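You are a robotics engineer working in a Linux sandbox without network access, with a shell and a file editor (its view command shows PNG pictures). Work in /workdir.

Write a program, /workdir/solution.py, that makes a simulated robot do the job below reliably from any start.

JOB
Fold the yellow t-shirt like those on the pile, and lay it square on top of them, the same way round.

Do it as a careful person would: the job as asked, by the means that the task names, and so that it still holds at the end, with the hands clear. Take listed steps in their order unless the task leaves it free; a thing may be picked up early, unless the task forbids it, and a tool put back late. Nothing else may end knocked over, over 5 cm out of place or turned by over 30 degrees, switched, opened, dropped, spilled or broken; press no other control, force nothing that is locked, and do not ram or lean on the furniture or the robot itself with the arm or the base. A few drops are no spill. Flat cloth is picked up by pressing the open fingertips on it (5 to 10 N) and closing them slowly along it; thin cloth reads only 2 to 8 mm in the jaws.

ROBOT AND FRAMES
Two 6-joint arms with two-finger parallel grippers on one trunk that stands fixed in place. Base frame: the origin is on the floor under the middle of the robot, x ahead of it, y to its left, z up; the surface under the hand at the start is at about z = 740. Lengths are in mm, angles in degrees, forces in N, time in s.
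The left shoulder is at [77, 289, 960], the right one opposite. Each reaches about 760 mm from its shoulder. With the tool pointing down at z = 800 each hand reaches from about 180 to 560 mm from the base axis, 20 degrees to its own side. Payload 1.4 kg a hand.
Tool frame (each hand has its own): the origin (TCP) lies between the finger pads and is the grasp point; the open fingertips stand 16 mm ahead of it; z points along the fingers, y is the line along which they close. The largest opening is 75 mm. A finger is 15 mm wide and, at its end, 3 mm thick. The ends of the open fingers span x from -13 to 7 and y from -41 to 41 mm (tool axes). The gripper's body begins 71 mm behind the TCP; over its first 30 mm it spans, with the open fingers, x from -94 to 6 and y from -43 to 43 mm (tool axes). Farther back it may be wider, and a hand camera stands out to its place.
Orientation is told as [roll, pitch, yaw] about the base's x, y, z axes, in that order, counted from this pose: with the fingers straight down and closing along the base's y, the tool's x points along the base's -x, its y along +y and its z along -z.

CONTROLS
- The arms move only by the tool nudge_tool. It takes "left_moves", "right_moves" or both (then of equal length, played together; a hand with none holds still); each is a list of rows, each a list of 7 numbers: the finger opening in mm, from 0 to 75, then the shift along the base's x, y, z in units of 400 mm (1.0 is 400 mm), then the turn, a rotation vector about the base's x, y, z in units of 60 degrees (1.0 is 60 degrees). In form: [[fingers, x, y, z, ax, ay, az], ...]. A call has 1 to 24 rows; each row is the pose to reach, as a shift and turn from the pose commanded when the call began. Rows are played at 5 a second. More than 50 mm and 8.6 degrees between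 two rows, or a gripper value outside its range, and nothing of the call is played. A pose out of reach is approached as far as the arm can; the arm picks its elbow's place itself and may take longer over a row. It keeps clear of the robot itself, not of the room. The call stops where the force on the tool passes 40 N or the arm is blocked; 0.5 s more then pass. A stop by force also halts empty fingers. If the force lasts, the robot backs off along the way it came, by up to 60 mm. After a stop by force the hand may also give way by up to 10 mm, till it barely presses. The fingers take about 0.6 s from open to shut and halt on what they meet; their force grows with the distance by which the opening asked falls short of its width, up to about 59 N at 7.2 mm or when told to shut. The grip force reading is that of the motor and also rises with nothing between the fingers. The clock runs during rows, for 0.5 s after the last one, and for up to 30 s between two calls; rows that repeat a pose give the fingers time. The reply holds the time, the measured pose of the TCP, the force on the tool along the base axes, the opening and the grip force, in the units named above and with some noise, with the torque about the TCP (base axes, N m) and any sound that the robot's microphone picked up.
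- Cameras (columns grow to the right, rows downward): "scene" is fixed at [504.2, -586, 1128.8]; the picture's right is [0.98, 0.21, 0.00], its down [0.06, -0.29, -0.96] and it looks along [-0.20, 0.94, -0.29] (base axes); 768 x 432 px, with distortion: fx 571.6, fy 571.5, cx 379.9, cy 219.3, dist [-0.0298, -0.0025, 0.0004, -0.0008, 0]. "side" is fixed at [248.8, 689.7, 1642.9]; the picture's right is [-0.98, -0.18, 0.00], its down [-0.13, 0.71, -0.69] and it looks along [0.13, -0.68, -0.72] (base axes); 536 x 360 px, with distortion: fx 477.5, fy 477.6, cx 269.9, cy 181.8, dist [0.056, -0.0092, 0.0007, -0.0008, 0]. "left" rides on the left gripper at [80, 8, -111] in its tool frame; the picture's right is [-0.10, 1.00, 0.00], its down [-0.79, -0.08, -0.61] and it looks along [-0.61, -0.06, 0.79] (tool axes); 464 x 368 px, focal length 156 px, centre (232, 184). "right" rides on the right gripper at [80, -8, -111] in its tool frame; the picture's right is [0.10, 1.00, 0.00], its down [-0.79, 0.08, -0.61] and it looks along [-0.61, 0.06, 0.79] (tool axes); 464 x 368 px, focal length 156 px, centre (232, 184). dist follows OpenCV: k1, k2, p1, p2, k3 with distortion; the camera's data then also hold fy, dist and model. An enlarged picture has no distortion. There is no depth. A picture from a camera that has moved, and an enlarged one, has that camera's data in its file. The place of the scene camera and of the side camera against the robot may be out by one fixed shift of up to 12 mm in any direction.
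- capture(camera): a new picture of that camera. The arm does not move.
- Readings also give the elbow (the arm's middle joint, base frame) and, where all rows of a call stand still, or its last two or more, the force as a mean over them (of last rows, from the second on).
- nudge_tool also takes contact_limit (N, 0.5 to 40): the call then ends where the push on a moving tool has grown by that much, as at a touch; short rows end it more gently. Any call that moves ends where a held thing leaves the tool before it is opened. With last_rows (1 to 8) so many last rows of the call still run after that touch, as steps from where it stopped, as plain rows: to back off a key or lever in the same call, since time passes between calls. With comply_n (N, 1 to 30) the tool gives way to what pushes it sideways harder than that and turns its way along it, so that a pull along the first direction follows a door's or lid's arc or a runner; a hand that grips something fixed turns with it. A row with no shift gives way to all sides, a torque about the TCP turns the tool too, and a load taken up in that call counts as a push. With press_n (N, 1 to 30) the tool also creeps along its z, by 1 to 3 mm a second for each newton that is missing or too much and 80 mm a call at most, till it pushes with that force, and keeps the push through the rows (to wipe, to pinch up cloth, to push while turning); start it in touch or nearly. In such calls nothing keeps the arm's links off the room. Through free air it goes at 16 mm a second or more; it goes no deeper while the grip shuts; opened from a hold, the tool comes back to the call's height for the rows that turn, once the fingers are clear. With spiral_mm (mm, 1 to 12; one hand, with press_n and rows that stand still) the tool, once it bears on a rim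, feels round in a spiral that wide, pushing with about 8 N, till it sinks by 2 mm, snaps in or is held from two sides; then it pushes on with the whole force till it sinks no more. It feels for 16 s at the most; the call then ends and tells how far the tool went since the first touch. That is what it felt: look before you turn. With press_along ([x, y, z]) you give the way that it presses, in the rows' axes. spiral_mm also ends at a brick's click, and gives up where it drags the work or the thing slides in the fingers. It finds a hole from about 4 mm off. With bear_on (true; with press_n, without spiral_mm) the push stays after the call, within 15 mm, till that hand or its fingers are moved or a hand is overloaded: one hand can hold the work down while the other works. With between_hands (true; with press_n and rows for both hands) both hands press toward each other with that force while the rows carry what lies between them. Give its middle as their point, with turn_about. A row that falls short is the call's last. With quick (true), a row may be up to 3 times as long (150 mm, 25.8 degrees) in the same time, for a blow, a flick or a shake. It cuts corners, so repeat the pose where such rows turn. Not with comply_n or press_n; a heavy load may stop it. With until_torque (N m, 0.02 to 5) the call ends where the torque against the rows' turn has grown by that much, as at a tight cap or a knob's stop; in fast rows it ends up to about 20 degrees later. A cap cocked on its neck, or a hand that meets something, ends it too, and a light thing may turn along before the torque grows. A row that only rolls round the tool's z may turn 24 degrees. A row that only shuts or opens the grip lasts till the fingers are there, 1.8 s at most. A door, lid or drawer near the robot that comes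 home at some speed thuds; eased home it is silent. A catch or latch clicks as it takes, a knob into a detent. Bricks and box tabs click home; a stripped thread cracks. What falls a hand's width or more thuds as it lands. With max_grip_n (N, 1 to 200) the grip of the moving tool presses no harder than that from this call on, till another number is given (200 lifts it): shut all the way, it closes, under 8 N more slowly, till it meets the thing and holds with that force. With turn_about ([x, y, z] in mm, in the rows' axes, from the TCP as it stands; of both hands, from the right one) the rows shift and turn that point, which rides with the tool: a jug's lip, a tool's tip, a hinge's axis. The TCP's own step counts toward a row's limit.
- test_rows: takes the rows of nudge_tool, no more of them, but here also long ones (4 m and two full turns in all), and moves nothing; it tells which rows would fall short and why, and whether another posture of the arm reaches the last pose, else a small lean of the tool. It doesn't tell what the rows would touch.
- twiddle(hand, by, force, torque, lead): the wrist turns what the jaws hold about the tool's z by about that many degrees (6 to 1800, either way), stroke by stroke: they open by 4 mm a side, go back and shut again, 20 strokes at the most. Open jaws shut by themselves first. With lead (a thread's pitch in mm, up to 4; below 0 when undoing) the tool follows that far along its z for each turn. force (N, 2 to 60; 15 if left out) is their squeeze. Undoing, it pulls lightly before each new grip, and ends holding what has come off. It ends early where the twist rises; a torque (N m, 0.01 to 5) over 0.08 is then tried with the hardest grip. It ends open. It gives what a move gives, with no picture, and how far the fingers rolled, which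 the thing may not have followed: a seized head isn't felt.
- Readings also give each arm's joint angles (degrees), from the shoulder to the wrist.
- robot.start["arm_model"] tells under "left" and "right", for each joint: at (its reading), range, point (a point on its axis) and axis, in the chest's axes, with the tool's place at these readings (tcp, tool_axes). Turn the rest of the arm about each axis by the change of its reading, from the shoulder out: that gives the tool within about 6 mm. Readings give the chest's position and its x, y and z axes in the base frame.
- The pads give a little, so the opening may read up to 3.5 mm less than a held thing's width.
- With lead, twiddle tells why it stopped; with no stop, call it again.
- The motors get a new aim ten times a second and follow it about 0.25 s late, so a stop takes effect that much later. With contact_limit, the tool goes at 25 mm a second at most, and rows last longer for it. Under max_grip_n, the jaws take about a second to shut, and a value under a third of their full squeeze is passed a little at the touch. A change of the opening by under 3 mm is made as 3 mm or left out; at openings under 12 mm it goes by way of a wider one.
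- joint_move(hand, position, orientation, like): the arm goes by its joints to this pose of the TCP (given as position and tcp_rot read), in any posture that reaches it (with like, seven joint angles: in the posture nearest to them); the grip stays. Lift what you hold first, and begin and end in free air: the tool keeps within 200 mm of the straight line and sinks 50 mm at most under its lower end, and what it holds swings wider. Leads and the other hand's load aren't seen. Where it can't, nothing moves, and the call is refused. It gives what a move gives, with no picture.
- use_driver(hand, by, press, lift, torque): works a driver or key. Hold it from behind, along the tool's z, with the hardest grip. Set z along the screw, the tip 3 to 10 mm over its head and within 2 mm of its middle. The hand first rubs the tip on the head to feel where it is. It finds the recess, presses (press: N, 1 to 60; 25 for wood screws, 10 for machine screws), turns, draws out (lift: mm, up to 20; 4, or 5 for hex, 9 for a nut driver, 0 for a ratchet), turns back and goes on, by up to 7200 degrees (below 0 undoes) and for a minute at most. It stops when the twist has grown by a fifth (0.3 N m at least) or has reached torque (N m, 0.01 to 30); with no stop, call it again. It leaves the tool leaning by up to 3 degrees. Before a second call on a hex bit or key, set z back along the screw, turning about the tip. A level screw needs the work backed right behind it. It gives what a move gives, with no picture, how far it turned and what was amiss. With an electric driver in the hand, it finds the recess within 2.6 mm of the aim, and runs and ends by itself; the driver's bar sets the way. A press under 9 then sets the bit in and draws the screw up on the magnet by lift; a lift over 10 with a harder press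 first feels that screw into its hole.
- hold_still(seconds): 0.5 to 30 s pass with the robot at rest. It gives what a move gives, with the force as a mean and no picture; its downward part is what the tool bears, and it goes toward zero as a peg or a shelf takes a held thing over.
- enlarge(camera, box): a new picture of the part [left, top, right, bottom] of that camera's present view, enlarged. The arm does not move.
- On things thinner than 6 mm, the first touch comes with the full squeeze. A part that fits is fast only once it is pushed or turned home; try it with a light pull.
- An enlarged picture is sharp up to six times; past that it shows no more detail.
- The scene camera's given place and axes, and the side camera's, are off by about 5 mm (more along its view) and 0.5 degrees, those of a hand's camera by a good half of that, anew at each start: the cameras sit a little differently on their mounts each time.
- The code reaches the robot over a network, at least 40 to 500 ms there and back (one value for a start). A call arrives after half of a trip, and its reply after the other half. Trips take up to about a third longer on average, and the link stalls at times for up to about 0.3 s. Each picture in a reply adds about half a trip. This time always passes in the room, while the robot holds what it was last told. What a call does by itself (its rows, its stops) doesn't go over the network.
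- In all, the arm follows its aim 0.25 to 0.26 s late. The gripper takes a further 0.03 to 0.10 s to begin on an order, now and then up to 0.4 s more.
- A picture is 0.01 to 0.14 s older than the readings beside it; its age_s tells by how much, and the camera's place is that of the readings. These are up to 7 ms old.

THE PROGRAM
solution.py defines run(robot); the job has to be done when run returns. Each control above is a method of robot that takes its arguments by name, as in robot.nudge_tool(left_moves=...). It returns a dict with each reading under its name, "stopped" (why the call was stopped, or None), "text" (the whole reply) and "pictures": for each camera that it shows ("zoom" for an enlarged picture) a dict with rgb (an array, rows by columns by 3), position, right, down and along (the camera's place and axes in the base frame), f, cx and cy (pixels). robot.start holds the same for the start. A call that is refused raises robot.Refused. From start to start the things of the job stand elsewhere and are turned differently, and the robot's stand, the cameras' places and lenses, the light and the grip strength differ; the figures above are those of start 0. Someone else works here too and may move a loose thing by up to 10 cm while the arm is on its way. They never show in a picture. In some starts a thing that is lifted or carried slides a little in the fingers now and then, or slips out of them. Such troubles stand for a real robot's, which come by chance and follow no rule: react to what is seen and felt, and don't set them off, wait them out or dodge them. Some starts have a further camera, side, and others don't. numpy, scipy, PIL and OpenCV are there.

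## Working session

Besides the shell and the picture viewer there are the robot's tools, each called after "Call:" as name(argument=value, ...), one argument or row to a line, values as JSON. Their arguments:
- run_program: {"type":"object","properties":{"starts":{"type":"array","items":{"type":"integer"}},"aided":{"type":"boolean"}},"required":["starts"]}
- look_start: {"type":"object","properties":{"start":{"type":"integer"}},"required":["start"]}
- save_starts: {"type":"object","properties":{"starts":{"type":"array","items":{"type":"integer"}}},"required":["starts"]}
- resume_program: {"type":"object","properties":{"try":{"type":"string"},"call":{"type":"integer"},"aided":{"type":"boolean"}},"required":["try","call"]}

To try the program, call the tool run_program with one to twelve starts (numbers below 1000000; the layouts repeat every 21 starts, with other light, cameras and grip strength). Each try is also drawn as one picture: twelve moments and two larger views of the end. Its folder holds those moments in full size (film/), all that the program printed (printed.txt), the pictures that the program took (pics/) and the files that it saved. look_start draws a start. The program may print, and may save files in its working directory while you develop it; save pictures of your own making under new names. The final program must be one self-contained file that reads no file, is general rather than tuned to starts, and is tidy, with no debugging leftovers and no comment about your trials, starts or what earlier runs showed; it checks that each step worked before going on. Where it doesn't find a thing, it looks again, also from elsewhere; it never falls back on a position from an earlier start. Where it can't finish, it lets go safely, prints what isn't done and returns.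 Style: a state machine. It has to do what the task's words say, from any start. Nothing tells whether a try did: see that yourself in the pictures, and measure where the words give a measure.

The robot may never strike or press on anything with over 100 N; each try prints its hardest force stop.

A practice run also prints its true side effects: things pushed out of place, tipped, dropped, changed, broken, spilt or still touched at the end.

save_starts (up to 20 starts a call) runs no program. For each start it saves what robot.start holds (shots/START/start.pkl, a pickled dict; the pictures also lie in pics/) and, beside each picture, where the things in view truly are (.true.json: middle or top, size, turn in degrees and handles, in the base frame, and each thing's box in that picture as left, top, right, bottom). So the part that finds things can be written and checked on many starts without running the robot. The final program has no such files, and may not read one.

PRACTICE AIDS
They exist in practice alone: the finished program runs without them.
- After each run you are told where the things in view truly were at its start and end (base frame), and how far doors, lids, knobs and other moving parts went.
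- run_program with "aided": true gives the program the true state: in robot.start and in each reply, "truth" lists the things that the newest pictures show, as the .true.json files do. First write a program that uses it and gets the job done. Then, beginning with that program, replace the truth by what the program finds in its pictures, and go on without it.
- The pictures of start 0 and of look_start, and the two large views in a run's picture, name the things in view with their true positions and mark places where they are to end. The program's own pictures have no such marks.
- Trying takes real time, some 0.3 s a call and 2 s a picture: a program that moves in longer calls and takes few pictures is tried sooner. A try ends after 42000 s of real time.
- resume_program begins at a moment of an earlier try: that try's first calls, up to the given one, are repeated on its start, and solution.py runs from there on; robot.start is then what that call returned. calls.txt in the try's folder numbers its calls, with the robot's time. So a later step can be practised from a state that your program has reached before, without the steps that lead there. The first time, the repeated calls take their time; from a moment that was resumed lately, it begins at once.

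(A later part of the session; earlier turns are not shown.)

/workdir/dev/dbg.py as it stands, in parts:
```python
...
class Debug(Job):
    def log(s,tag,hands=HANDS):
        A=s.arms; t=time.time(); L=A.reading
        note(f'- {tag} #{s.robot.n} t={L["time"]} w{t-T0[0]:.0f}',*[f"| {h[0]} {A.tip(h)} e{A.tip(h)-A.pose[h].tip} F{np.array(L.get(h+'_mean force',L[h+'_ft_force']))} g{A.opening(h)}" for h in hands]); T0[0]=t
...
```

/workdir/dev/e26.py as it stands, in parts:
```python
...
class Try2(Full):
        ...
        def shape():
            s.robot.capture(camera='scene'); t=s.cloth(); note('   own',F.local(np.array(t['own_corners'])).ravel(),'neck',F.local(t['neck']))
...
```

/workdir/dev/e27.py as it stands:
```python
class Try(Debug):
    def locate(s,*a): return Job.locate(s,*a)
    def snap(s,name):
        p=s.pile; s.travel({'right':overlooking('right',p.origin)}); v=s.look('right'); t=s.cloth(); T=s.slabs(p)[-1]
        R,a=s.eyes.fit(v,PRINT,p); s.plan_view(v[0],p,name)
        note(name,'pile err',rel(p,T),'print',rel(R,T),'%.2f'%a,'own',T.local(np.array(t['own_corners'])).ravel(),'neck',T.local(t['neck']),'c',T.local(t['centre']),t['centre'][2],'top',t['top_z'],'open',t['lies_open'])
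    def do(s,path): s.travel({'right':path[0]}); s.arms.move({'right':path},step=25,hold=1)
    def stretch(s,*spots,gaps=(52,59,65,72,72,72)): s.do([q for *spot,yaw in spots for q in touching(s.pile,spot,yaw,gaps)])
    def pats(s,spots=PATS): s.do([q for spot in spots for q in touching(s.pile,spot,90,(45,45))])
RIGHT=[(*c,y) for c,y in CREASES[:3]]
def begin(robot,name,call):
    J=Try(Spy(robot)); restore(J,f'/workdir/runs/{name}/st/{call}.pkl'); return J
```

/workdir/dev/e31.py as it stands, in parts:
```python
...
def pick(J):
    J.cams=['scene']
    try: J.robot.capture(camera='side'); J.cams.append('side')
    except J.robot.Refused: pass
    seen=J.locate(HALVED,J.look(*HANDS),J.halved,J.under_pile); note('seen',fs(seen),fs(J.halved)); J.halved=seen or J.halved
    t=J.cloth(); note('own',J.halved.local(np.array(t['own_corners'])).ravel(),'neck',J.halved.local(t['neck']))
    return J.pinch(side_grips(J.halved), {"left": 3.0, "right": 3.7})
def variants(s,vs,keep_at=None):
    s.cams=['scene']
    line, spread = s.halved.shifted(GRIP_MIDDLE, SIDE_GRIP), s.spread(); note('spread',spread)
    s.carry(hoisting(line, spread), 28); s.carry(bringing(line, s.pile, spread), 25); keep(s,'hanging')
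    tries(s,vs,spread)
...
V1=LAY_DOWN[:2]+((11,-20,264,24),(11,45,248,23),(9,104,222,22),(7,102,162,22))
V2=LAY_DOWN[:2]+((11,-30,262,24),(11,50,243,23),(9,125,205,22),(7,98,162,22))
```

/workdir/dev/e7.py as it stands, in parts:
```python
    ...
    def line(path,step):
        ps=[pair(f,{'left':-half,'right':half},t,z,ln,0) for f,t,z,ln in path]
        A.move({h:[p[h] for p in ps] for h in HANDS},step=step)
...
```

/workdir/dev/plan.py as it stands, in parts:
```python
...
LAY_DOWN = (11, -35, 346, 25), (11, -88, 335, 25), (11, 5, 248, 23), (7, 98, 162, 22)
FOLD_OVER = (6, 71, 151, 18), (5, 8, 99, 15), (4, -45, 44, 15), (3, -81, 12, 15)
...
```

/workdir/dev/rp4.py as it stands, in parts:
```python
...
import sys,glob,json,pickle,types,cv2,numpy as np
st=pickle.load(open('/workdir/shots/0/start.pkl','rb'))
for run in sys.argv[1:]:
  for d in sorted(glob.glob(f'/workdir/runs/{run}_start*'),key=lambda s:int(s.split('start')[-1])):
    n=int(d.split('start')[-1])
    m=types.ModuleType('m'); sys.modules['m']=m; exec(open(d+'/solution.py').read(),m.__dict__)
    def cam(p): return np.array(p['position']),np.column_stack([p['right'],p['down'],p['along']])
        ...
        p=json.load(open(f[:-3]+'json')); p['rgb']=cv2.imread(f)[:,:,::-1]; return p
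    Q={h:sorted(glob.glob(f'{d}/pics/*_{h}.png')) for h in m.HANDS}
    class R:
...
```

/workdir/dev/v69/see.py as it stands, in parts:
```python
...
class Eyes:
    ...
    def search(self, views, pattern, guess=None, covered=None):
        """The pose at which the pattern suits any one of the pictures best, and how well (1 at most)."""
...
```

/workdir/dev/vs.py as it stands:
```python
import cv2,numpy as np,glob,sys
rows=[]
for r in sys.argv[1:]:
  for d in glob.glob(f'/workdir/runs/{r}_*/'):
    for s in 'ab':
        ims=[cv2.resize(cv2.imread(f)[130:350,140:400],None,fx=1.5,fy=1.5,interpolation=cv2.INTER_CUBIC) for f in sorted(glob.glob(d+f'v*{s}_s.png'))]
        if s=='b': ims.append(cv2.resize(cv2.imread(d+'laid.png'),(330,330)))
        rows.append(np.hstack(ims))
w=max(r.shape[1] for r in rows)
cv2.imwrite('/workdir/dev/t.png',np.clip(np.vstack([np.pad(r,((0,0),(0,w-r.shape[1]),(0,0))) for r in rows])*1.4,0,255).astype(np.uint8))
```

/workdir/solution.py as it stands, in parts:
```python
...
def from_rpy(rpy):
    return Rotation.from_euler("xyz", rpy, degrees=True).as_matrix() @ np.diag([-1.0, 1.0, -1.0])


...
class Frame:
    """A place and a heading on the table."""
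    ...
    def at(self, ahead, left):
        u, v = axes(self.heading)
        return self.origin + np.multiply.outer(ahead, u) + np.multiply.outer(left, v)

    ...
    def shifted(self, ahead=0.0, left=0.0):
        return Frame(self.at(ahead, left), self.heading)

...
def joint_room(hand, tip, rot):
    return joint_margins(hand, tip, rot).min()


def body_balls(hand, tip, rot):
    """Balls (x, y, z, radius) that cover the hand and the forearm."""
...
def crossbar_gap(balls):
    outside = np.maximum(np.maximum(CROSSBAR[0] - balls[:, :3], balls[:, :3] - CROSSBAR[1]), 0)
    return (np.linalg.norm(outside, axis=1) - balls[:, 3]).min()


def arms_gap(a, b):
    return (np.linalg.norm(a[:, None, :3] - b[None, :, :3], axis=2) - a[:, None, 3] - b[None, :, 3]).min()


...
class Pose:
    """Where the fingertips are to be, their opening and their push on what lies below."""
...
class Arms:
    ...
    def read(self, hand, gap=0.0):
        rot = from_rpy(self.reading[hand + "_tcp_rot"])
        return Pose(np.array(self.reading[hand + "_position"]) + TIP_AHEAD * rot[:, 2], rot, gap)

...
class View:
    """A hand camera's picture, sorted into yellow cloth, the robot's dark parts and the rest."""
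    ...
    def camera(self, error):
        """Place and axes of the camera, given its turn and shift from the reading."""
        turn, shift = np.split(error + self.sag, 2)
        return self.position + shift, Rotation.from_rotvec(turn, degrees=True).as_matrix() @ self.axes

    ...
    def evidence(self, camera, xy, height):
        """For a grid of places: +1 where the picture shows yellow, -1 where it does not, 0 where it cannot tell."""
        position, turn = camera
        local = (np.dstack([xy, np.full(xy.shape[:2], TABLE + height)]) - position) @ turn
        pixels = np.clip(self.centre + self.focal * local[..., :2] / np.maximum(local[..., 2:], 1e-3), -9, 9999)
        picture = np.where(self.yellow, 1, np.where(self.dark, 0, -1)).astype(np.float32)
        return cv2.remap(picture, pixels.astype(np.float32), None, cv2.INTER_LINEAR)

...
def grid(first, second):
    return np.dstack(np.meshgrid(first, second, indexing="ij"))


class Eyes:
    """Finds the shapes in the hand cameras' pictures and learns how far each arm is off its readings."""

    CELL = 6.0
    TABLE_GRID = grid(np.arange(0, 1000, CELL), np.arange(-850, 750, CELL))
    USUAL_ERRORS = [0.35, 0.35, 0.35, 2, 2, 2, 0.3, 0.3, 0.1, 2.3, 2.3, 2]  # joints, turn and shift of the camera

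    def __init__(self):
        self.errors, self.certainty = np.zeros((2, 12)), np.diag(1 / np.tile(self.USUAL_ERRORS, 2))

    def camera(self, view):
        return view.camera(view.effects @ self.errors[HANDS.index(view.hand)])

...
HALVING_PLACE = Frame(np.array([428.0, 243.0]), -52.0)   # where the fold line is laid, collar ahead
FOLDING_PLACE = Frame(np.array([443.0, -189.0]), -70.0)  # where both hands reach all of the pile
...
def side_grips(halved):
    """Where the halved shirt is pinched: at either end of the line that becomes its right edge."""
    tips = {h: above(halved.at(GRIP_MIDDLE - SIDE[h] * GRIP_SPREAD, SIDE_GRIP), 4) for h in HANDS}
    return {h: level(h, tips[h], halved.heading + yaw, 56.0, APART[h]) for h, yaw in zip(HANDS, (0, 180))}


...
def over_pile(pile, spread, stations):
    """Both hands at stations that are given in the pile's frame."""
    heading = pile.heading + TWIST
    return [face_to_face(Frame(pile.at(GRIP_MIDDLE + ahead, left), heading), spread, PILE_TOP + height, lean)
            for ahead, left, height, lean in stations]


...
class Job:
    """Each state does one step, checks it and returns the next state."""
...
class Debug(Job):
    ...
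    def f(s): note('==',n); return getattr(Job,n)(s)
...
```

```bash
cd /workdir; cat runs/076_start94500/log.txt; cat runs/076_start94500/calls.txt | tail -20 | cut -c1-100; cat runs/069_start94512/calls.txt | sed -n 44,75p | cut -c1-200
```

```text
seen (486 168 -51) (493 170 -49)
own [  76.  183.   65. -124.  -14. -180.   -3.  188.] neck [111.   4.]
- pressed #51 t=106.0 w39 | l [360. 183. 747.] e[-5.  1. -1.] F[ 0.  1. 12.] g55.8 | r [446.  77. 746.] e[-2.  1.  3.] F[-3. -2. 12.] g55.8
- opening #53 t=112.8 w129 | l [361. 177. 747.] e[-5. -5. -0.] F[-2.  1.  4.] g2.2
- pressed #57 t=119.0 w101 | l [360. 186. 745.] e[-6.  2. -4.] F[-2.  2. 17.] g29.6
- opening #59 t=121.5 w32 | l [361. 186. 746.] e[-5.  3. -3.] F[-5.  3.  9.] g0.0
STOP 63 ["left joints allow a turn about the tool's z of: [80.0, -160.0]", 'stops so far: 1, the hardest at 40 N', 'stopped in row 4 (left hand): the force on the tool passed its limit at 40 N (the readings are from after the stop); the commanded pose is now the measured one'] ('left', [354.2, 191.4, 756.2], [-0.8, 0.6, 2.8], [14.7, 20.5, 0.0, 145.7, -14.8, 71.2, -33.8]) 5
44 95.3 s nudge_tool
45 95.5 s capture
46 101.7 s nudge_tool
47 101.8 s capture
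48 102.0 s capture
49 102.3 s capture
50 104.3 s nudge_tool
51 106.0 s nudge_tool
52 111.7 s nudge_tool
53 112.8 s nudge_tool
54 113.8 s nudge_tool
55 115.3 s nudge_tool
56 116.8 s nudge_tool
57 119.0 s nudge_tool
58 120.4 s nudge_tool
59 121.5 s nudge_tool
60 122.5 s nudge_tool
61 124.0 s nudge_tool
62 125.5 s nudge_tool
63 126.9 s nudge_tool
44 103.6 s nudge_tool
45 104.8 s nudge_tool
46 106.4 s nudge_tool
47 108.0 s nudge_tool
48 110.4 s nudge_tool
49 112.1 s nudge_tool
50 113.7 s nudge_tool
51 115.3 s nudge_tool
52 121.1 s nudge_tool
53 121.4 s capture
54 128.0 s nudge_tool
55 128.3 s capture
56 128.8 s capture
57 131.4 s nudge_tool
58 133.8 s nudge_tool
59 139.6 s nudge_tool
60 140.8 s nudge_tool
61 145.4 s nudge_tool
62 149.4 s nudge_tool
63 154.4 s nudge_tool
64 158.4 s nudge_tool
65 162.5 s nudge_tool
66 167.3 s nudge_tool
67 171.8 s nudge_tool
68 173.5 s nudge_tool
69 175.1 s nudge_tool
70 180.1 s nudge_tool
71 188.1 s nudge_tool
72 194.1 s nudge_tool
73 199.7 s nudge_tool
74 205.3 s nudge_tool
75 210.9 s nudge_tool
```

```bash
cd /workdir && ls runs/076_start94500/film runs/076_start94500/pics | head -60
```

```text
runs/076_start94500/film:
00_95s.png
01_95s.png
02_102s.png
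03_102s.png
04_112s.png
05_112s.png
06_119s.png
07_119s.png
08_125s.png
09_125s.png
10_127s.png
11_127s.png

runs/076_start94500/pics:
064_side.json
064_side.png
065_left.json
065_left.png
066_right.json
066_right.png
```

View /workdir/runs/076_start94500/film.png

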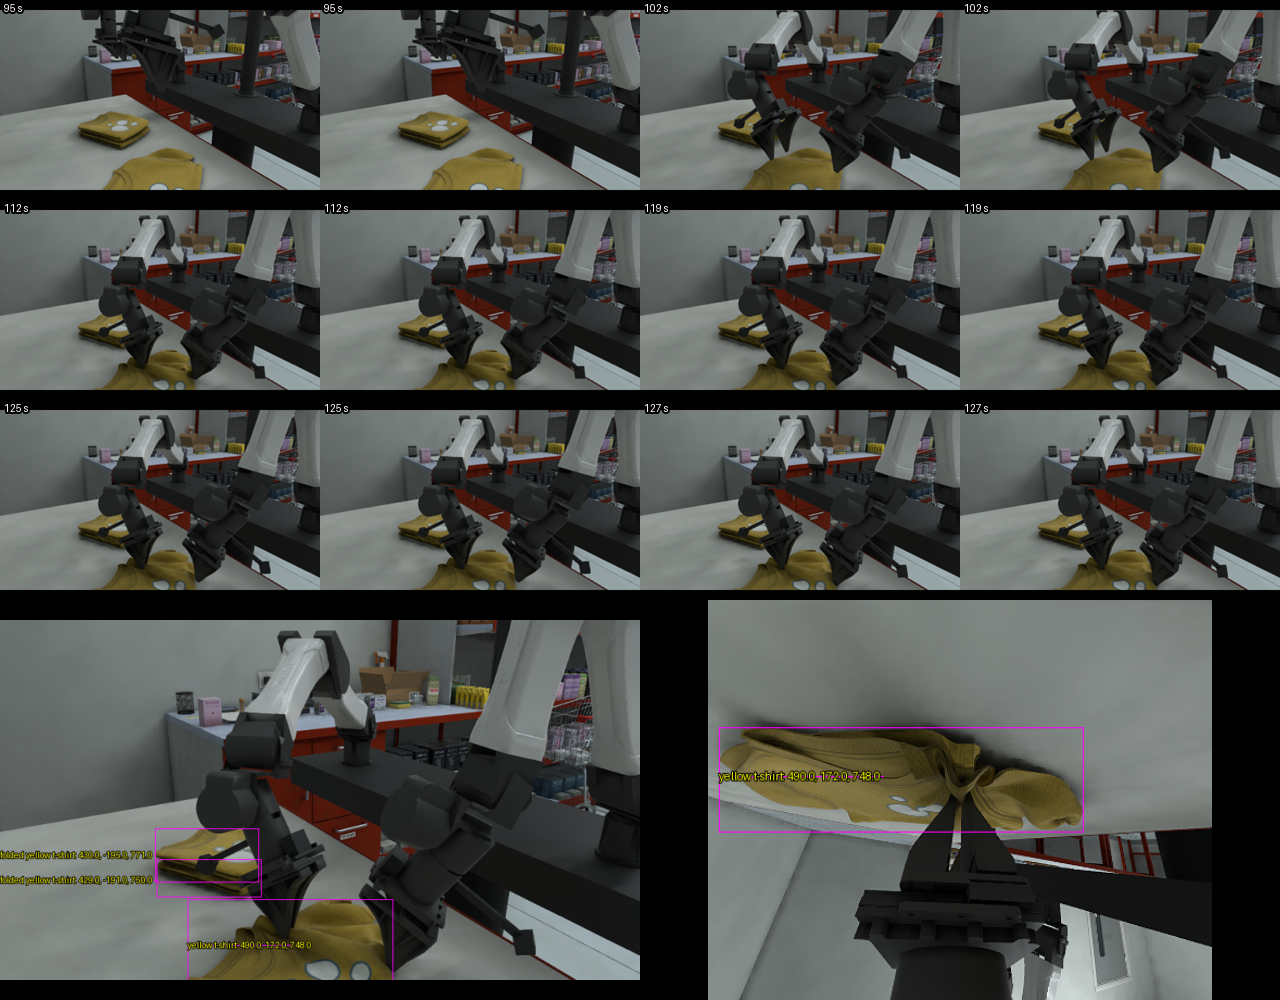

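```bash
cd /workdir && cat > dev/rp5.py <<'EOF'
"""replay: the halved shirt's rear edge at the left grip; rp5.py RUN..."""
import sys,glob,json,pickle,types,cv2,numpy as np
np.set_printoptions(suppress=True,linewidth=200,precision=1)
st=pickle.load(open('/workdir/shots/0/start.pkl','rb')); tiles=[]; data={}
for run in sys.argv[1:]:
  for d in sorted(glob.glob(f'/workdir/runs/{run}_start*'),key=lambda s:int(s.split('start')[-1])):
    n=int(d.split('start')[-1])
    m=types.ModuleType('m'); sys.modules['m']=m; exec(open(d+'/solution.py').read(),m.__dict__)
    def cam(p): return np.array(p['position']),np.column_stack([p['right'],p['down'],p['along']])
    MOUNT={}
    for h in m.HANDS:
        R=m.from_rpy(st[h+'_tcp_rot']); c,A=cam(st['pictures'][h]); MOUNT[h]=R.T@(c-np.array(st[h+'_position'])),R.T@A
    def load(f):
        p=json.load(open(f[:-3]+'json')); p['rgb']=cv2.imread(f)[:,:,::-1]; return p
    Q={h:sorted(glob.glob(f'{d}/pics/*_{h}.png')) for h in m.HANDS}
    class R:
        Refused=KeyError; start=st
    def edge(s,V,F,z):
        cells=m.grid(np.arange(-150,-70,0.5),np.arange(-100,-75,2.))
        e=V.evidence(s.eyes.camera(V),F.at(cells[...,0],cells[...,1]),z)
        y=e>0; first=y.argmax(0); ok=y.any(0)&(first>6)&(e[np.maximum(first-6,0),np.arange(e.shape[1])]<-0.5)
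        return np.median(-150+0.5*first[ok]) if ok.sum()>2 else np.nan
    class J(m.Job):
        def view(s,h,reply=None):
            p=load(Q[h].pop(0)); c,A=cam(p); u,_,v=np.linalg.svd(A@MOUNT[h][1].T); Rt=u@v
            V=m.View(h,p,m.Pose(c-Rt@MOUNT[h][0]+16*Rt[:,2],Rt,0)); V.rgb=p['rgb']; return V
        def look(s,*hs): return [s.view(h) for h in hs]
        def locate(s,pat,views,*a): s.vs=views; return m.Job.locate(s,pat,views,*a)
        def fold_onto_pile(s):
            F=s.halved; V=s.vs[1]
            cells=m.grid(np.arange(40,-160,-1.),np.arange(0,-200,-1.)); pos,turn=s.eyes.camera(V)
            loc=(np.dstack([F.at(cells[...,0],cells[...,1]),np.full(cells.shape[:2],748.)])-pos)@turn
            o=cv2.remap(np.ascontiguousarray(V.rgb),(V.centre+V.focal*loc[...,:2]/loc[...,2:]).astype(np.float32),None,cv2.INTER_CUBIC)[:,:,::-1]
            o=np.clip(o*1.2,0,255).astype(np.uint8).copy(); cv2.line(o,(60,132),(116,132),(0,0,255)); cv2.line(o,(0,150),(200,150),(255,0,0)); cv2.putText(o,f'{n}',(4,14),0,0.5,(0,0,255)); tiles.append(o)
            calls=[l.split() for l in open(d+'/calls.txt')]; caps=[i for i,c in enumerate(calls) if c[3]=='capture']
            pairs=[i for i in caps if i+1 in caps][-1]; nxt=min(c for c in caps if c>pairs+1)
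            print(n,'L%d'%(n%21),'edge',np.array([edge(s,v,F,8) for v in s.vs]),'calls',nxt-pairs,'errs',s.eyes.errors[0,:6],s.eyes.errors[0,9:],flush=True); raise IndexError
        travel=press=let_go=carry=lambda *a,**k:None
        pinch=lambda *a:True; spread=lambda s:72.; near_down=lambda s,g:{h:np.zeros(3) for h in g}
    j=J(R); j.arms.move=lambda *a,**k:None
    try: j.run()
    except IndexError: pass
while len(tiles)%9: tiles.append(tiles[0]*0)
cv2.imwrite('/workdir/dev/t.png',np.vstack([np.hstack(tiles[i:i+9]) for i in range(0,len(tiles),9)]))
EOF
export OMP_NUM_THREADS=1 OPENBLAS_NUM_THREADS=1; python3 dev/rp5.py 062 063 069
```

```text
73500 L0 edge [   nan -111.5    nan] calls 25 errs [ 0.   0.1 -0.1  0.2 -2.   2.7] [ 1.7 -0.  -2.9]
73501 L1 edge [   nan -111.5 -126. ] calls 25 errs [-0.4 -0.2  0.   2.6  1.6 -3.3] [-2.   1.7  0.9]
73502 L2 edge [  nan -117.   nan] calls 25 errs [ 0.1  0.1  0.  -0.4  0.2 -0.6] [-3.7 -0.5  1.9]
73503 L3 edge [   nan -112.5 -114.2] calls 25 errs [-0.1 -0.1 -0.1 -1.   1.7 -2.9] [-1.2  1.1 -0.7]
73508 L8 edge [   nan -105.5 -142. ] calls 25 errs [-0.2  0.  -0.1  0.4 -0.3 -4.4] [ 2.4  0.8 -0.8]
73510 L10 edge [   nan -113.5 -131. ] calls 25 errs [-0.1 -0.2 -0.1 -0.4 -2.3 -1.7] [ 0.3 -0.6  0.5]
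73511 L11 edge [  nan -111. -143.] calls 25 errs [ 0.1  0.1  0.1  0.9  0.3 -0. ] [-1.9  1.4  2.6]
73514 L14 edge [  nan -109. -131.] calls 25 errs [-0.  -0.  -0.1 -0.9 -1.3  0.4] [ 0.5 -1.  -0.6]
73515 L15 edge [   nan -114.  -134.5] calls 25 errs [-0.1 -0.2 -0.1 -3.   0.5  0.3] [ 1.2  0.4 -1.7]
73517 L17 edge [   nan -107.5 -144. ] calls 25 errs [-0.1 -0.   0.   2.4 -1.   1.9] [-0.7  2.1  0.2]
73518 L18 edge [   nan -108.5    nan] calls 25 errs [ 0.  -0.  -0.   0.8 -0.7  1.4] [-1.2 -0.1 -1.3]
73520 L20 edge [  nan -115. -131.] calls 25 errs [-0.  -0.1 -0.  -3.  -2.3 -0.2] [0.7 1.4 1.2]
84004 L4 edge [  nan -108. -130.] calls 25 errs [-0.   0.1  0.1  3.6  1.  -0.9] [0.1 0.2 0.4]
84005 L5 edge [  nan -116. -137.] calls 25 errs [-0.1 -0.1 -0.1 -1.1  0.7  0.9] [-0.4  0.7 -0.5]
84006 L6 edge [   nan -111.5    nan] calls 25 errs [ 0.1  0.1 -0.   0.7 -0.8  2.8] [-0.9 -0.1 -2.1]
84007 L7 edge [   nan -104.5 -130. ] calls 25 errs [-0.1 -0.1 -0.1 -1.3 -0.7  0.4] [ 1.1  0.9 -1.2]
84009 L9 edge [  nan -102.   nan] calls 25 errs [-0.1 -0.1 -0.   2.1  1.3  0.1] [ 0.9  1.9 -1.6]
84012 L12 edge [  nan -103. -143.] calls 25 errs [-0.1  0.1 -0.1 -2.1  0.8 -0.5] [-1.6  1.9 -1.3]
84013 L13 edge [   nan -109.  -135.5] calls 25 errs [-0.3 -0.3 -0.1  0.1  1.  -4.4] [0.8 0.6 0.4]
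84016 L16 edge [   nan -112.5    nan] calls 25 errs [-0.1  0.1  0.   2.2 -1.2 -1.3] [-2.4  1.2  1.1]
84019 L19 edge [  nan -117. -137.] calls 25 errs [-0.1 -0.1 -0.1  0.9 -2.7 -1.4] [ 2.3  1.2 -0.9]
94500 L0 edge [   nan -111.  -132.2] calls 25 errs [ 0.1  0.1 -0.1 -0.  -1.6  3.1] [ 0.5 -0.9  0.7]
94502 L2 edge [   nan -112.5 -145.5] calls 25 errs [-0.1  0.  -0.  -0.2 -0.1 -0.1] [ 0.7 -1.1  2. ]
94505 L5 edge [   nan -113.5 -138.5] calls 25 errs [-0.1 -0.2 -0.2 -1.2  1.   0.5] [ 0.4  1.6 -5.1]
94506 L6 edge [   nan -108.5 -141.8] calls 25 errs [ 0.   0.1  0.   0.8 -1.   2.4] [-2.4  0.6  2.2]
94508 L8 edge [   nan -121.5 -140. ] calls 25 errs [-0.1  0.1 -0.   0.6 -0.  -4.5] [-0.6 -0.2  1.9]
94509 L9 edge [   nan -109.5 -146. ] calls 25 errs [-0.2  0.   0.   2.   1.3  0.1] [ 0.9  0.4 -1.8]
94511 L11 edge [  nan -103.   nan] calls 25 errs [ 0.   0.1  0.   0.9 -0.  -0.1] [-1.6  2.9 -1.8]
94512 L12 edge [   nan -107.5 -138.5] calls 25 errs [ 0.1  0.1 -0.1 -2.2  0.9  0.1] [-2.8 -0.5  0.9]
94514 L14 edge [   nan -118.  -136.5] calls 25 errs [-0.1 -0.  -0.  -0.9 -1.4  0.2] [ 0.   1.  -0.2]
94516 L16 edge [   nan -113.5 -133. ] calls 25 errs [-0.1  0.1  0.   2.3 -1.3 -1.3] [ 0.2 -0.1 -0. ]
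94518 L18 edge [   nan -111.5    nan] calls 25 errs [-0.   0.   0.   0.8 -0.5  1.9] [-1.7  1.4  1.4]
94519 L19 edge [   nan -111.  -143.8] calls 25 errs [-0.2 -0.   0.   0.8 -2.7 -1.2] [-1.6  0.4 -1. ]
```

View /workdir/dev/t.png

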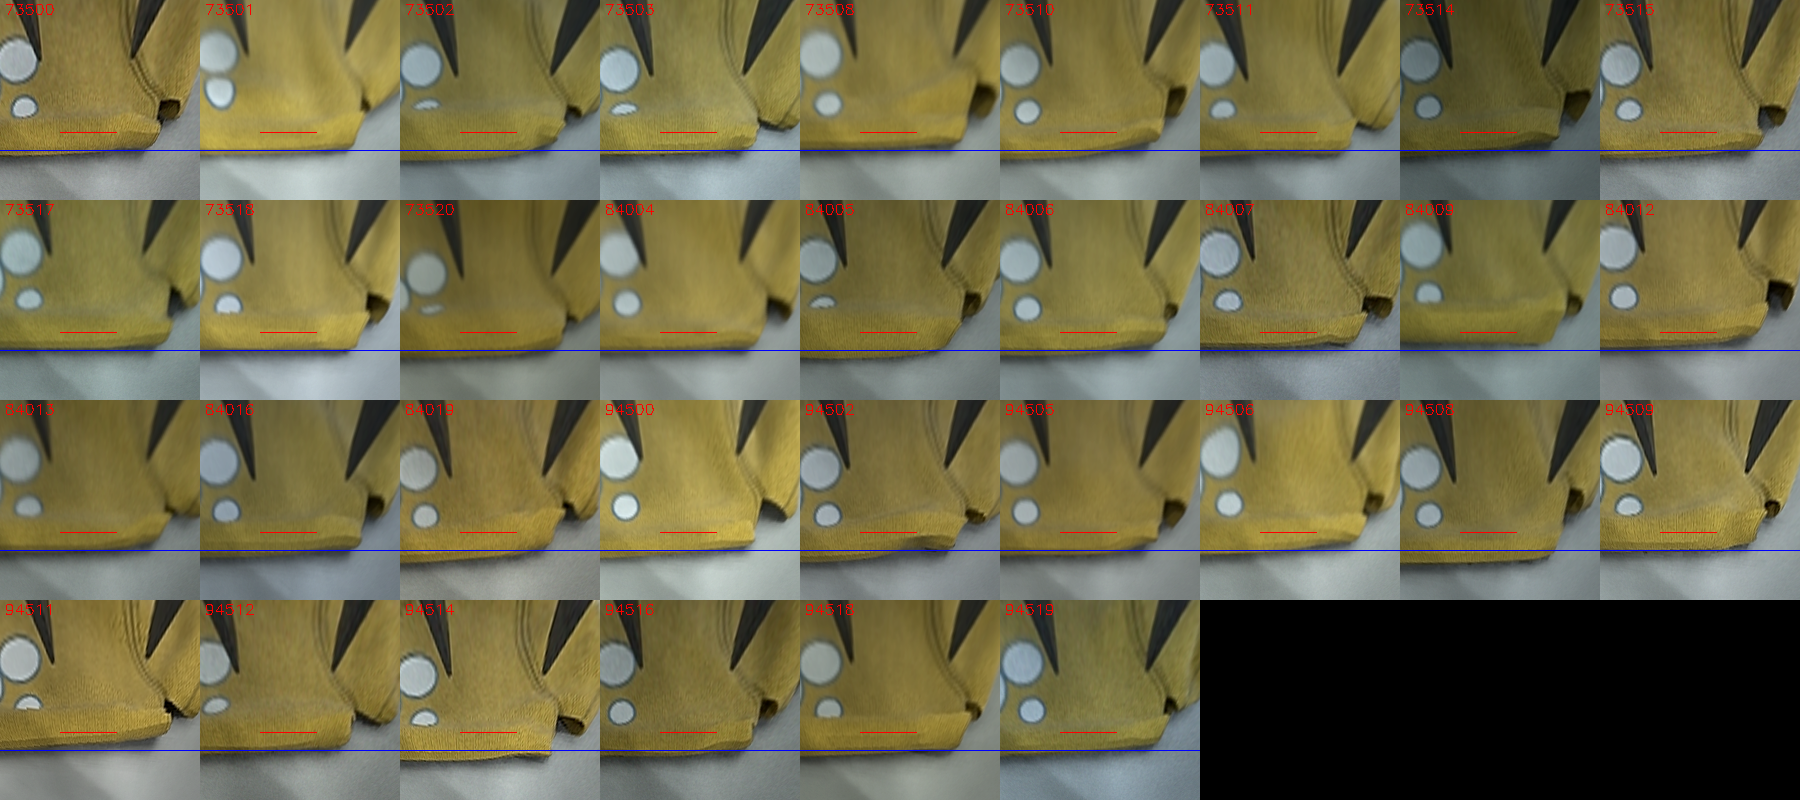

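```bash
cd /workdir && grep -h "^GRIP_MIDDLE" runs/*/solution.py | uniq -c; for d in runs/0[2-6]*; do echo "$(basename $d | cut -c1-3) $(grep -h '^GRIP_MIDDLE' $d/solution.py)"; done | uniq | awk '{k=$0; sub(/^[0-9]+ /,"",k); if(k!=p) print; p=k}'; cat > dev/room.py <<'EOF'
import numpy as np,types,sys
np.set_printoptions(precision=0,suppress=True,linewidth=200)
m=types.ModuleType('m'); sys.modules['m']=m; exec(''.join(open(f'/workdir/dev/{f}.py').read() for f in ('core','see','plan','job')),m.__dict__)
def show(tag,S):
    b=[m.body_balls(h,p.tip,p.rot) for h,p in S.items()]
    print(f'{tag:28s} gap {m.arms_gap(*b):.0f} bar',np.array([m.crossbar_gap(x) for x in b]),'room',np.array([m.joint_room(h,p.tip,p.rot) for h,p in S.items()]),'tilt',np.array([np.degrees(np.arccos(-p.rot[2,2])) for p in S.values()]))
if __name__=='__main__':
  for mid,sp in ((-24,68),(-20,64),(-17,65)):
    m.GRIP_MIDDLE,m.GRIP_SPREAD=mid,sp; print(mid,sp)
    H=m.HALVING_PLACE.shifted(101,-2); show('grip',m.side_grips(H)); P=m.Frame(m.FOLDING_PLACE.at(5,-12),-63)
    for s in m.LAY_DOWN+m.FOLD_OVER+m.LIFT_OFF+((11,-20,264,24),(11,45,248,23),(9,104,222,22),(9,125,205,22)): show(str(s),m.over_pile(P,sp+2,[s])[0])
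EOF
python3 dev/room.py
```

```text
     34 GRIP_MIDDLE, GRIP_SPREAD = -13.0, 79.0
     66 GRIP_MIDDLE, GRIP_SPREAD = -14.0, 74.0
     10 GRIP_MIDDLE, GRIP_SPREAD, SIDE_GRIP = -22.0, 70.0, -88.0
    138 GRIP_MIDDLE, GRIP_SPREAD, SIDE_GRIP = -24.0, 68.0, -88.0
020 GRIP_MIDDLE, GRIP_SPREAD = -14.0, 74.0
027 GRIP_MIDDLE, GRIP_SPREAD, SIDE_GRIP = -22.0, 70.0, -88.0
028 GRIP_MIDDLE, GRIP_SPREAD, SIDE_GRIP = -24.0, 68.0, -88.0
064 
065 GRIP_MIDDLE, GRIP_SPREAD, SIDE_GRIP = -24.0, 68.0, -88.0
-24 68
grip                         gap 74 bar [ 85. 171.] room [29.  6.] tilt [36. 31.]
(11, -35, 346, 25)           gap 57 bar [264. 307.] room [8. 7.] tilt [68. 37.]
(11, -88, 335, 25)           gap 45 bar [239. 305.] room [6. 6.] tilt [68. 36.]
(11, 5, 248, 23)             gap 49 bar [237. 298.] room [6. 6.] tilt [43. 27.]
(7, 98, 162, 22)             gap 50 bar [237. 270.] room [24.  6.] tilt [41. 26.]
(6, 71, 151, 18)             gap 50 bar [214. 274.] room [27.  6.] tilt [40. 23.]
(5, 8, 99, 15)               gap 49 bar [141. 249.] room [39.  6.] tilt [39. 21.]
(4, -45, 44, 15)             gap 48 bar [ 77. 186.] room [46.  6.] tilt [39. 21.]
(3, -81, 12, 15)             gap 48 bar [ 42. 149.] room [48.  7.] tilt [39. 21.]
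(5, -40, 90, 15)             gap 48 bar [100. 211.] room [41.  6.] tilt [39. 21.]
(8, -5, 200, 20)             gap 48 bar [196. 287.] room [20.  6.] tilt [41. 25.]
(11, -15, 300, 25)           gap 45 bar [253. 304.] room [5. 6.] tilt [60. 31.]
(11, -20, 264, 24)           gap 48 bar [230. 303.] room [7. 6.] tilt [51. 28.]
(11, 45, 248, 23)            gap 50 bar [255. 285.] room [7. 6.] tilt [45. 27.]
(9, 104, 222, 22)            gap 49 bar [249. 266.] room [6. 6.] tilt [41. 28.]
(9, 125, 205, 22)            gap 48 bar [247. 263.] room [8. 7.] tilt [41. 29.]
-20 64
grip                         gap 66 bar [ 90. 171.] room [31.  6.] tilt [36. 31.]
(11, -35, 346, 25)           gap 52 bar [260. 307.] room [9. 7.] tilt [69. 37.]
(11, -88, 335, 25)           gap 43 bar [235. 305.] room [7. 6.] tilt [70. 36.]
(11, 5, 248, 23)             gap 44 bar [234. 298.] room [5. 6.] tilt [47. 27.]
(7, 98, 162, 22)             gap 42 bar [240. 270.] room [21.  6.] tilt [41. 26.]
(6, 71, 151, 18)             gap 42 bar [217. 274.] room [24.  6.] tilt [40. 23.]
(5, 8, 99, 15)               gap 41 bar [144. 249.] room [36.  6.] tilt [39. 21.]
(4, -45, 44, 15)             gap 40 bar [ 81. 186.] room [43.  6.] tilt [39. 21.]
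(3, -81, 12, 15)             gap 40 bar [ 46. 149.] room [45.  7.] tilt [39. 21.]
(5, -40, 90, 15)             gap 40 bar [103. 211.] room [38.  6.] tilt [39. 21.]
(8, -5, 200, 20)             gap 41 bar [199. 287.] room [16.  6.] tilt [41. 25.]
(11, -15, 300, 25)           gap 41 bar [249. 304.] room [6. 6.] tilt [62. 31.]
(11, -20, 264, 24)           gap 40 bar [226. 303.] room [7. 6.] tilt [55. 28.]
(11, 45, 248, 23)            gap 44 bar [251. 285.] room [5. 6.] tilt [47. 27.]
(9, 104, 222, 22)            gap 42 bar [248. 266.] room [8. 6.] tilt [44. 28.]
(9, 125, 205, 22)            gap 40 bar [243. 263.] room [7. 7.] tilt [43. 29.]
-17 65
grip                         gap 68 bar [ 91. 171.] room [31.  6.] tilt [36. 31.]
(11, -35, 346, 25)           gap 54 bar [260. 307.] room [8. 7.] tilt [69. 37.]
(11, -88, 335, 25)           gap 42 bar [235. 305.] room [6. 5.] tilt [70. 36.]
(11, 5, 248, 23)             gap 44 bar [232. 297.] room [6. 6.] tilt [48. 27.]
(7, 98, 162, 22)             gap 44 bar [241. 269.] room [20.  6.] tilt [41. 26.]
(6, 71, 151, 18)             gap 44 bar [218. 273.] room [23.  6.] tilt [40. 23.]
(5, 8, 99, 15)               gap 43 bar [145. 251.] room [35.  6.] tilt [39. 21.]
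(4, -45, 44, 15)             gap 42 bar [ 81. 189.] room [42.  6.] tilt [39. 21.]
(3, -81, 12, 15)             gap 42 bar [ 47. 151.] room [44.  7.] tilt [39. 21.]
(5, -40, 90, 15)             gap 42 bar [104. 213.] room [37.  6.] tilt [39. 21.]
(8, -5, 200, 20)             gap 42 bar [199. 289.] room [15.  6.] tilt [41. 25.]
(11, -15, 300, 25)           gap 46 bar [244. 303.] room [10.  7.] tilt [63. 31.]
(11, -20, 264, 24)           gap 42 bar [227. 302.] room [6. 7.] tilt [55. 28.]
(11, 45, 248, 23)            gap 46 bar [252. 285.] room [7. 6.] tilt [48. 27.]
(9, 104, 222, 22)            gap 43 bar [246. 265.] room [6. 6.] tilt [44. 28.]
(9, 125, 205, 22)            gap 42 bar [241. 262.] room [6. 6.] tilt [43. 29.]
```

```bash
cd /workdir && cat > dev/go.py <<'EOF'
GRIP_MIDDLE, GRIP_SPREAD = -19.0, 64.0
def run(robot):
    J=begin(robot,'069_start94500',46)
    pick(J); variants(J,[(LAY_DOWN,FOLD_OVER),(LAY_DOWN,FOLD_OVER),(V1,FOLD_OVER),(V2,FOLD_OVER)])
EOF
dev/mk.sh dev/core.py dev/see.py dev/plan.py dev/job.py dev/dbg.py dev/e27.py dev/e31.py dev/go.py
```

```text
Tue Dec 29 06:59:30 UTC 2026
```

Call:
resume_program(
  try="069_start94500",
  call=46,
  aided=true,
)

```text
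start 94500: the program ran to its end; ended at 184 s after 33 calls; force stops 0; side effects: tee pile was pushed out of place; picture: runs/077_start94500/film.png
truly, at the start (base frame, mm): yellow t-shirt middle [469.0, 71.0, 742.0], its own corners (two of the hem, then the upper outer ends) [[229.0, 225.0, 742.0], [247.0, -107.0, 742.0], [597.0, -175.0, 743.0], [570.0, 329.0, 743.0]], the middle of its top edge [672.0, 82.0, 742.0], 100% lying open; folded yellow t-shirt middle [460.0, -405.0, 771.0], turned -65.0 degrees; folded yellow t-shirt middle [457.0, -405.0, 750.0], turned -67.0 degrees
truly, at the end (base frame, mm): yellow t-shirt middle [434.0, -177.0, 794.0], its own corners (two of the hem, then the upper outer ends) [[450.0, -232.0, 783.0], [456.0, -279.0, 783.0], [485.0, -202.0, 792.0], [410.0, -207.0, 783.0]], the middle of its top edge [483.0, -287.0, 786.0], 30% lying open; folded yellow t-shirt middle [430.0, -195.0, 771.0], turned -152.0 degrees; folded yellow t-shirt middle [429.0, -191.0, 750.0], turned -153.0 degrees
```

```bash
cd /workdir; cat runs/077_start94500/log.txt; python3 dev/vs.py 077
```

```text
seen (486 168 -51) (493 170 -49)
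own [  77.  184.   66. -124.  -14. -180.   -3.  188.] neck [111.   5.]
- pressed #51 t=106.0 w44 | l [368. 174. 748.] e[-3. -2.  1.] F[-0.  1. 13.] g56.0 | r [445.  78. 746.] e[-3.  3.  3.] F[-4. -2. 12.] g55.8
- pinched #53 t=112.7 w124 | l [372. 172. 749.] e[ 2. -4.  2.] F[-3.  1.  5.] g6.7 | r [445.  79. 746.] e[-3.  4.  3.] F[0. 2. 6.] g5.4
spread 62.71808324782113
KEEP hanging 55
v0a own [ 52. -30.  43.  82.  93. 164.  26.  64.  83.  -9. -40.  45.] neck [111. 106.] tips [-78.  99. 204.] [ 49. 100. 200.] g 4.2 5.0
v0b own [ 54. -34.  43.  79. -40.  44.  32.  44.  62.  -8. -41.  43.] neck [105.  -1.] tips [-81. -79.  57.] [ 45. -73.  55.] g 4.2 5.0
v1a own [ 38. -36.  43.  87.  87. 158.  31.  71.  76. -24. -36.  43.] neck [113. 110.] tips [-79.  98. 204.] [ 50. 100. 199.] g 4.2 5.0
v1b own [ 39. -40.  43.  85. -37.  43.  31.  43.  60. -24. -36.  42.] neck [109.  -6.] tips [-80. -80.  57.] [ 46. -74.  55.] g 4.0 5.0
v2a own [ 44.  13.  52.  94.  89. 152.  31.  89.  75. -15. -16.  46.] neck [111. 116.] tips [-78.  99. 203.] [ 49. 102. 200.] g 4.0 4.8
v2b own [ 42.   7.  43.  93. -32.  43.  31.  45.  55. -14. -16.  43.] neck [105.   0.] tips [-80. -79.  56.] [ 44. -74.  55.] g 3.8 5.0
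v3a own [ 42.   5.  51.  81.  85. 139.  35.  92.  64.   1. -23.  48.] neck [107. 117.] tips [-78.  93. 188.] [ 48. 100. 192.] g 3.8 4.8
v3b own [ 42.  -0.  43.  86. -20.  43.  32.  45.  53.   1. -24.  43.] neck [104.  -1.] tips [-78. -79.  57.] [ 45. -75.  55.] g 3.8 4.8
- opening #74 t=170.6 w1015 | l [ 325. -162.  797.] e[6. 3. 3.] F[ 0. -0.  4.] g3.8 | r [ 386. -269.  795.] e[2. 3. 1.] F[ 6.  0. -1.] g4.8
laid pile err (0 1 -0) print (7 4 1) 1.00 own [ 42.   0.  86. -16.  32.  45.   1. -23.] neck [106.   4.] c [-14.  12.] 794.0 top 823.0 open 0.3
```

View /workdir/dev/t.png

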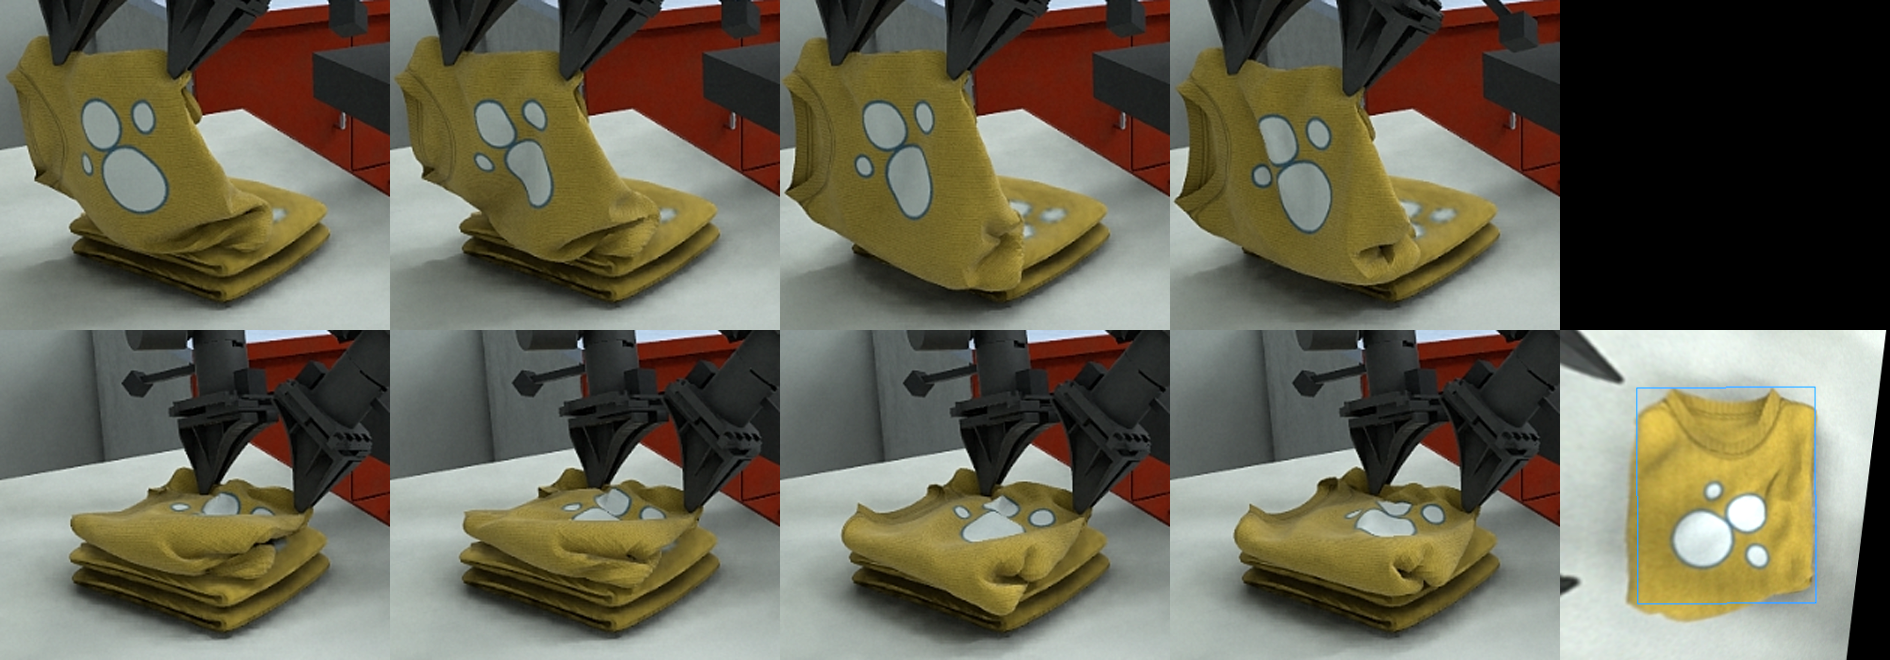

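```bash
cd /workdir && python3 - <<'EOF'
import glob,re,numpy as np
np.set_printoptions(suppress=True,linewidth=200,precision=0)
rows=[]
for f in sorted(glob.glob('runs/0[3-6]*/log.txt')):
    L=open(f).read().split('\n'); n=int(f.split('start')[1].split('/')[0])
    h=[l for l in L if l.startswith('see halved') and 'corners' in l]; s=[l for l in L if l.startswith('see shirt')]
    if not h or not s: continue
    def arr(l,k): return np.array(re.search(k+r' \[([^\]]*)\]',l).group(1).split(),float)
    c=arr(h[0],'corners'); nk=arr(h[0],'neck')
    fin=[l for l in L if ' own ' in l]
    own=arr(fin[0],'own') if fin else None
    sh=re.search(r'\(([^)]*)\)',s[-1]).group(1)
    rows.append((n%21,f.split('/')[1],sh,c[:4],nk,own))
for r in sorted(rows,key=lambda r:r[:2]): print(*r)
EOF
```

```text
0 033_start4200 457 68 3 [  96.  148.   62. -133.] [105.   5.] [ 68. -38.  71. -26.  31.  43.   2. -50.]
1 035_start6301 431 -26 10 [  90.  166.   80. -155.] [102.   4.] [ 77. -21.  82. -35.  15.  40. -13. -65.]
2 035_start6302 499 71 -13 [ 100.  155.  101. -153.] [103.   7.] [ 71. -24.  92. -31.  19.  38. -30. -65.]
3 035_start6303 536 50 1 [  99.  169.   68. -147.] [99.  3.] [ 64. -23.  90. -33.   9.  30. -21. -50.]
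4 035_start6304 492 125 -8 [  91.  154.   78. -158.] [109.  -3.] [ 91.  11.  96. -32.  25.  48.  19. -48.]
5 035_start6305 482 49 -5 [  83.  148.   66. -150.] [98.  3.] [ 66. -16.  75. -42.  15.  39. -27. -49.]
6 035_start6306 469 127 -0 [  80.  163.   59. -153.] [99.  2.] [ 96.  -2.  90. -40.  27.  42. -10. -41.]
7 035_start6307 461 77 1 [ 100.  171.   46. -139.] [101.   8.] [ 68. -23.  86. -37.  21.  34. -23. -59.]
8 035_start6308 491 146 8 [  90.  154.   78. -158.] [108.   6.] [ 74. -11.  90. -20.  25.  45.  -0. -59.]
8 061_start52508 491 137 8 [  93.  161.   93. -148.] [112.   7.] [-202.  177. -206. -156.  110. -246.  116.  258.]
9 033_start4209 462 20 13 [  86.  154.   66. -149.] [105.  -0.] [ 78.  -4.  89. -43.  25.  39.   5. -37.]
9 035_start6309 464 23 13 [  38.  167.   99. -147.] [93.  1.] [ 82. -21.  96. -39.   6.  36.  22. -45.]
10 033_start4210 424 -91 6 [  88.  158.   81. -154.] [106.   6.] [ 88.  -3.  95. -39.  18.  34.   9. -48.]
11 033_start4211 497 156 22 [  73.  169.   94. -153.] [98.  1.] [ 77. -14. 100. -34.  27.  48.  -2. -54.]
12 033_start4212 472 161 -7 [  88.  161.   57. -133.] [107.   1.] [ 77. -21.  71. -45.  23.  45.  22. -29.]
12 035_start6312 470 160 -7 [  84.  159.   77. -145.] [111.   2.] [ 68.  -2.  80. -21.   6.  56.  -8. -44.]
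13 033_start4213 529 -61 4 [  91.  159.   74. -152.] [102.   4.] [ 72.  -5.  92. -44.  24.  38.   6. -53.]
13 035_start6313 528 -61 4 [  98.  158.   82. -151.] [109.   2.] [ 63. -18.  93. -23.  19.  26. -19. -47.]
14 033_start4214 486 -15 -1 [ 100.  174.   97. -127.] [103.   7.] [ 67. -22.  91. -66.  23.  36. -30. -46.]
15 033_start4215 504 -33 7 [  94.  158.   54. -141.] [107.   1.] [ 88. -12.  96. -43.  26.  30.   9. -46.]
16 033_start4216 460 113 10 [  66.  180.   95. -134.] [100.  -1.] [ 81. -11.  97. -60.  10.  40.  16. -42.]
17 033_start4217 512 57 16 [  87.  166.   86. -139.] [104.   5.] [ 75. -15. 106. -65.  33.  37.   6. -39.]
18 033_start4218 472 -2 -1 [  63.  173.   66. -140.] [109.  -2.] [ 90. -13.  86. -40.  37.  55.  25. -44.]
19 035_start6319 457 14 13 [  91.  178.   86. -140.] [107.   6.] [ 79. -13. 103. -58.  26.  31. -11. -40.]
20 033_start4220 454 -9 19 [  91.  146.   48. -152.] [108.   2.] [ 62. -25.  83. -43.  39.  26.  -2. -51.]
```

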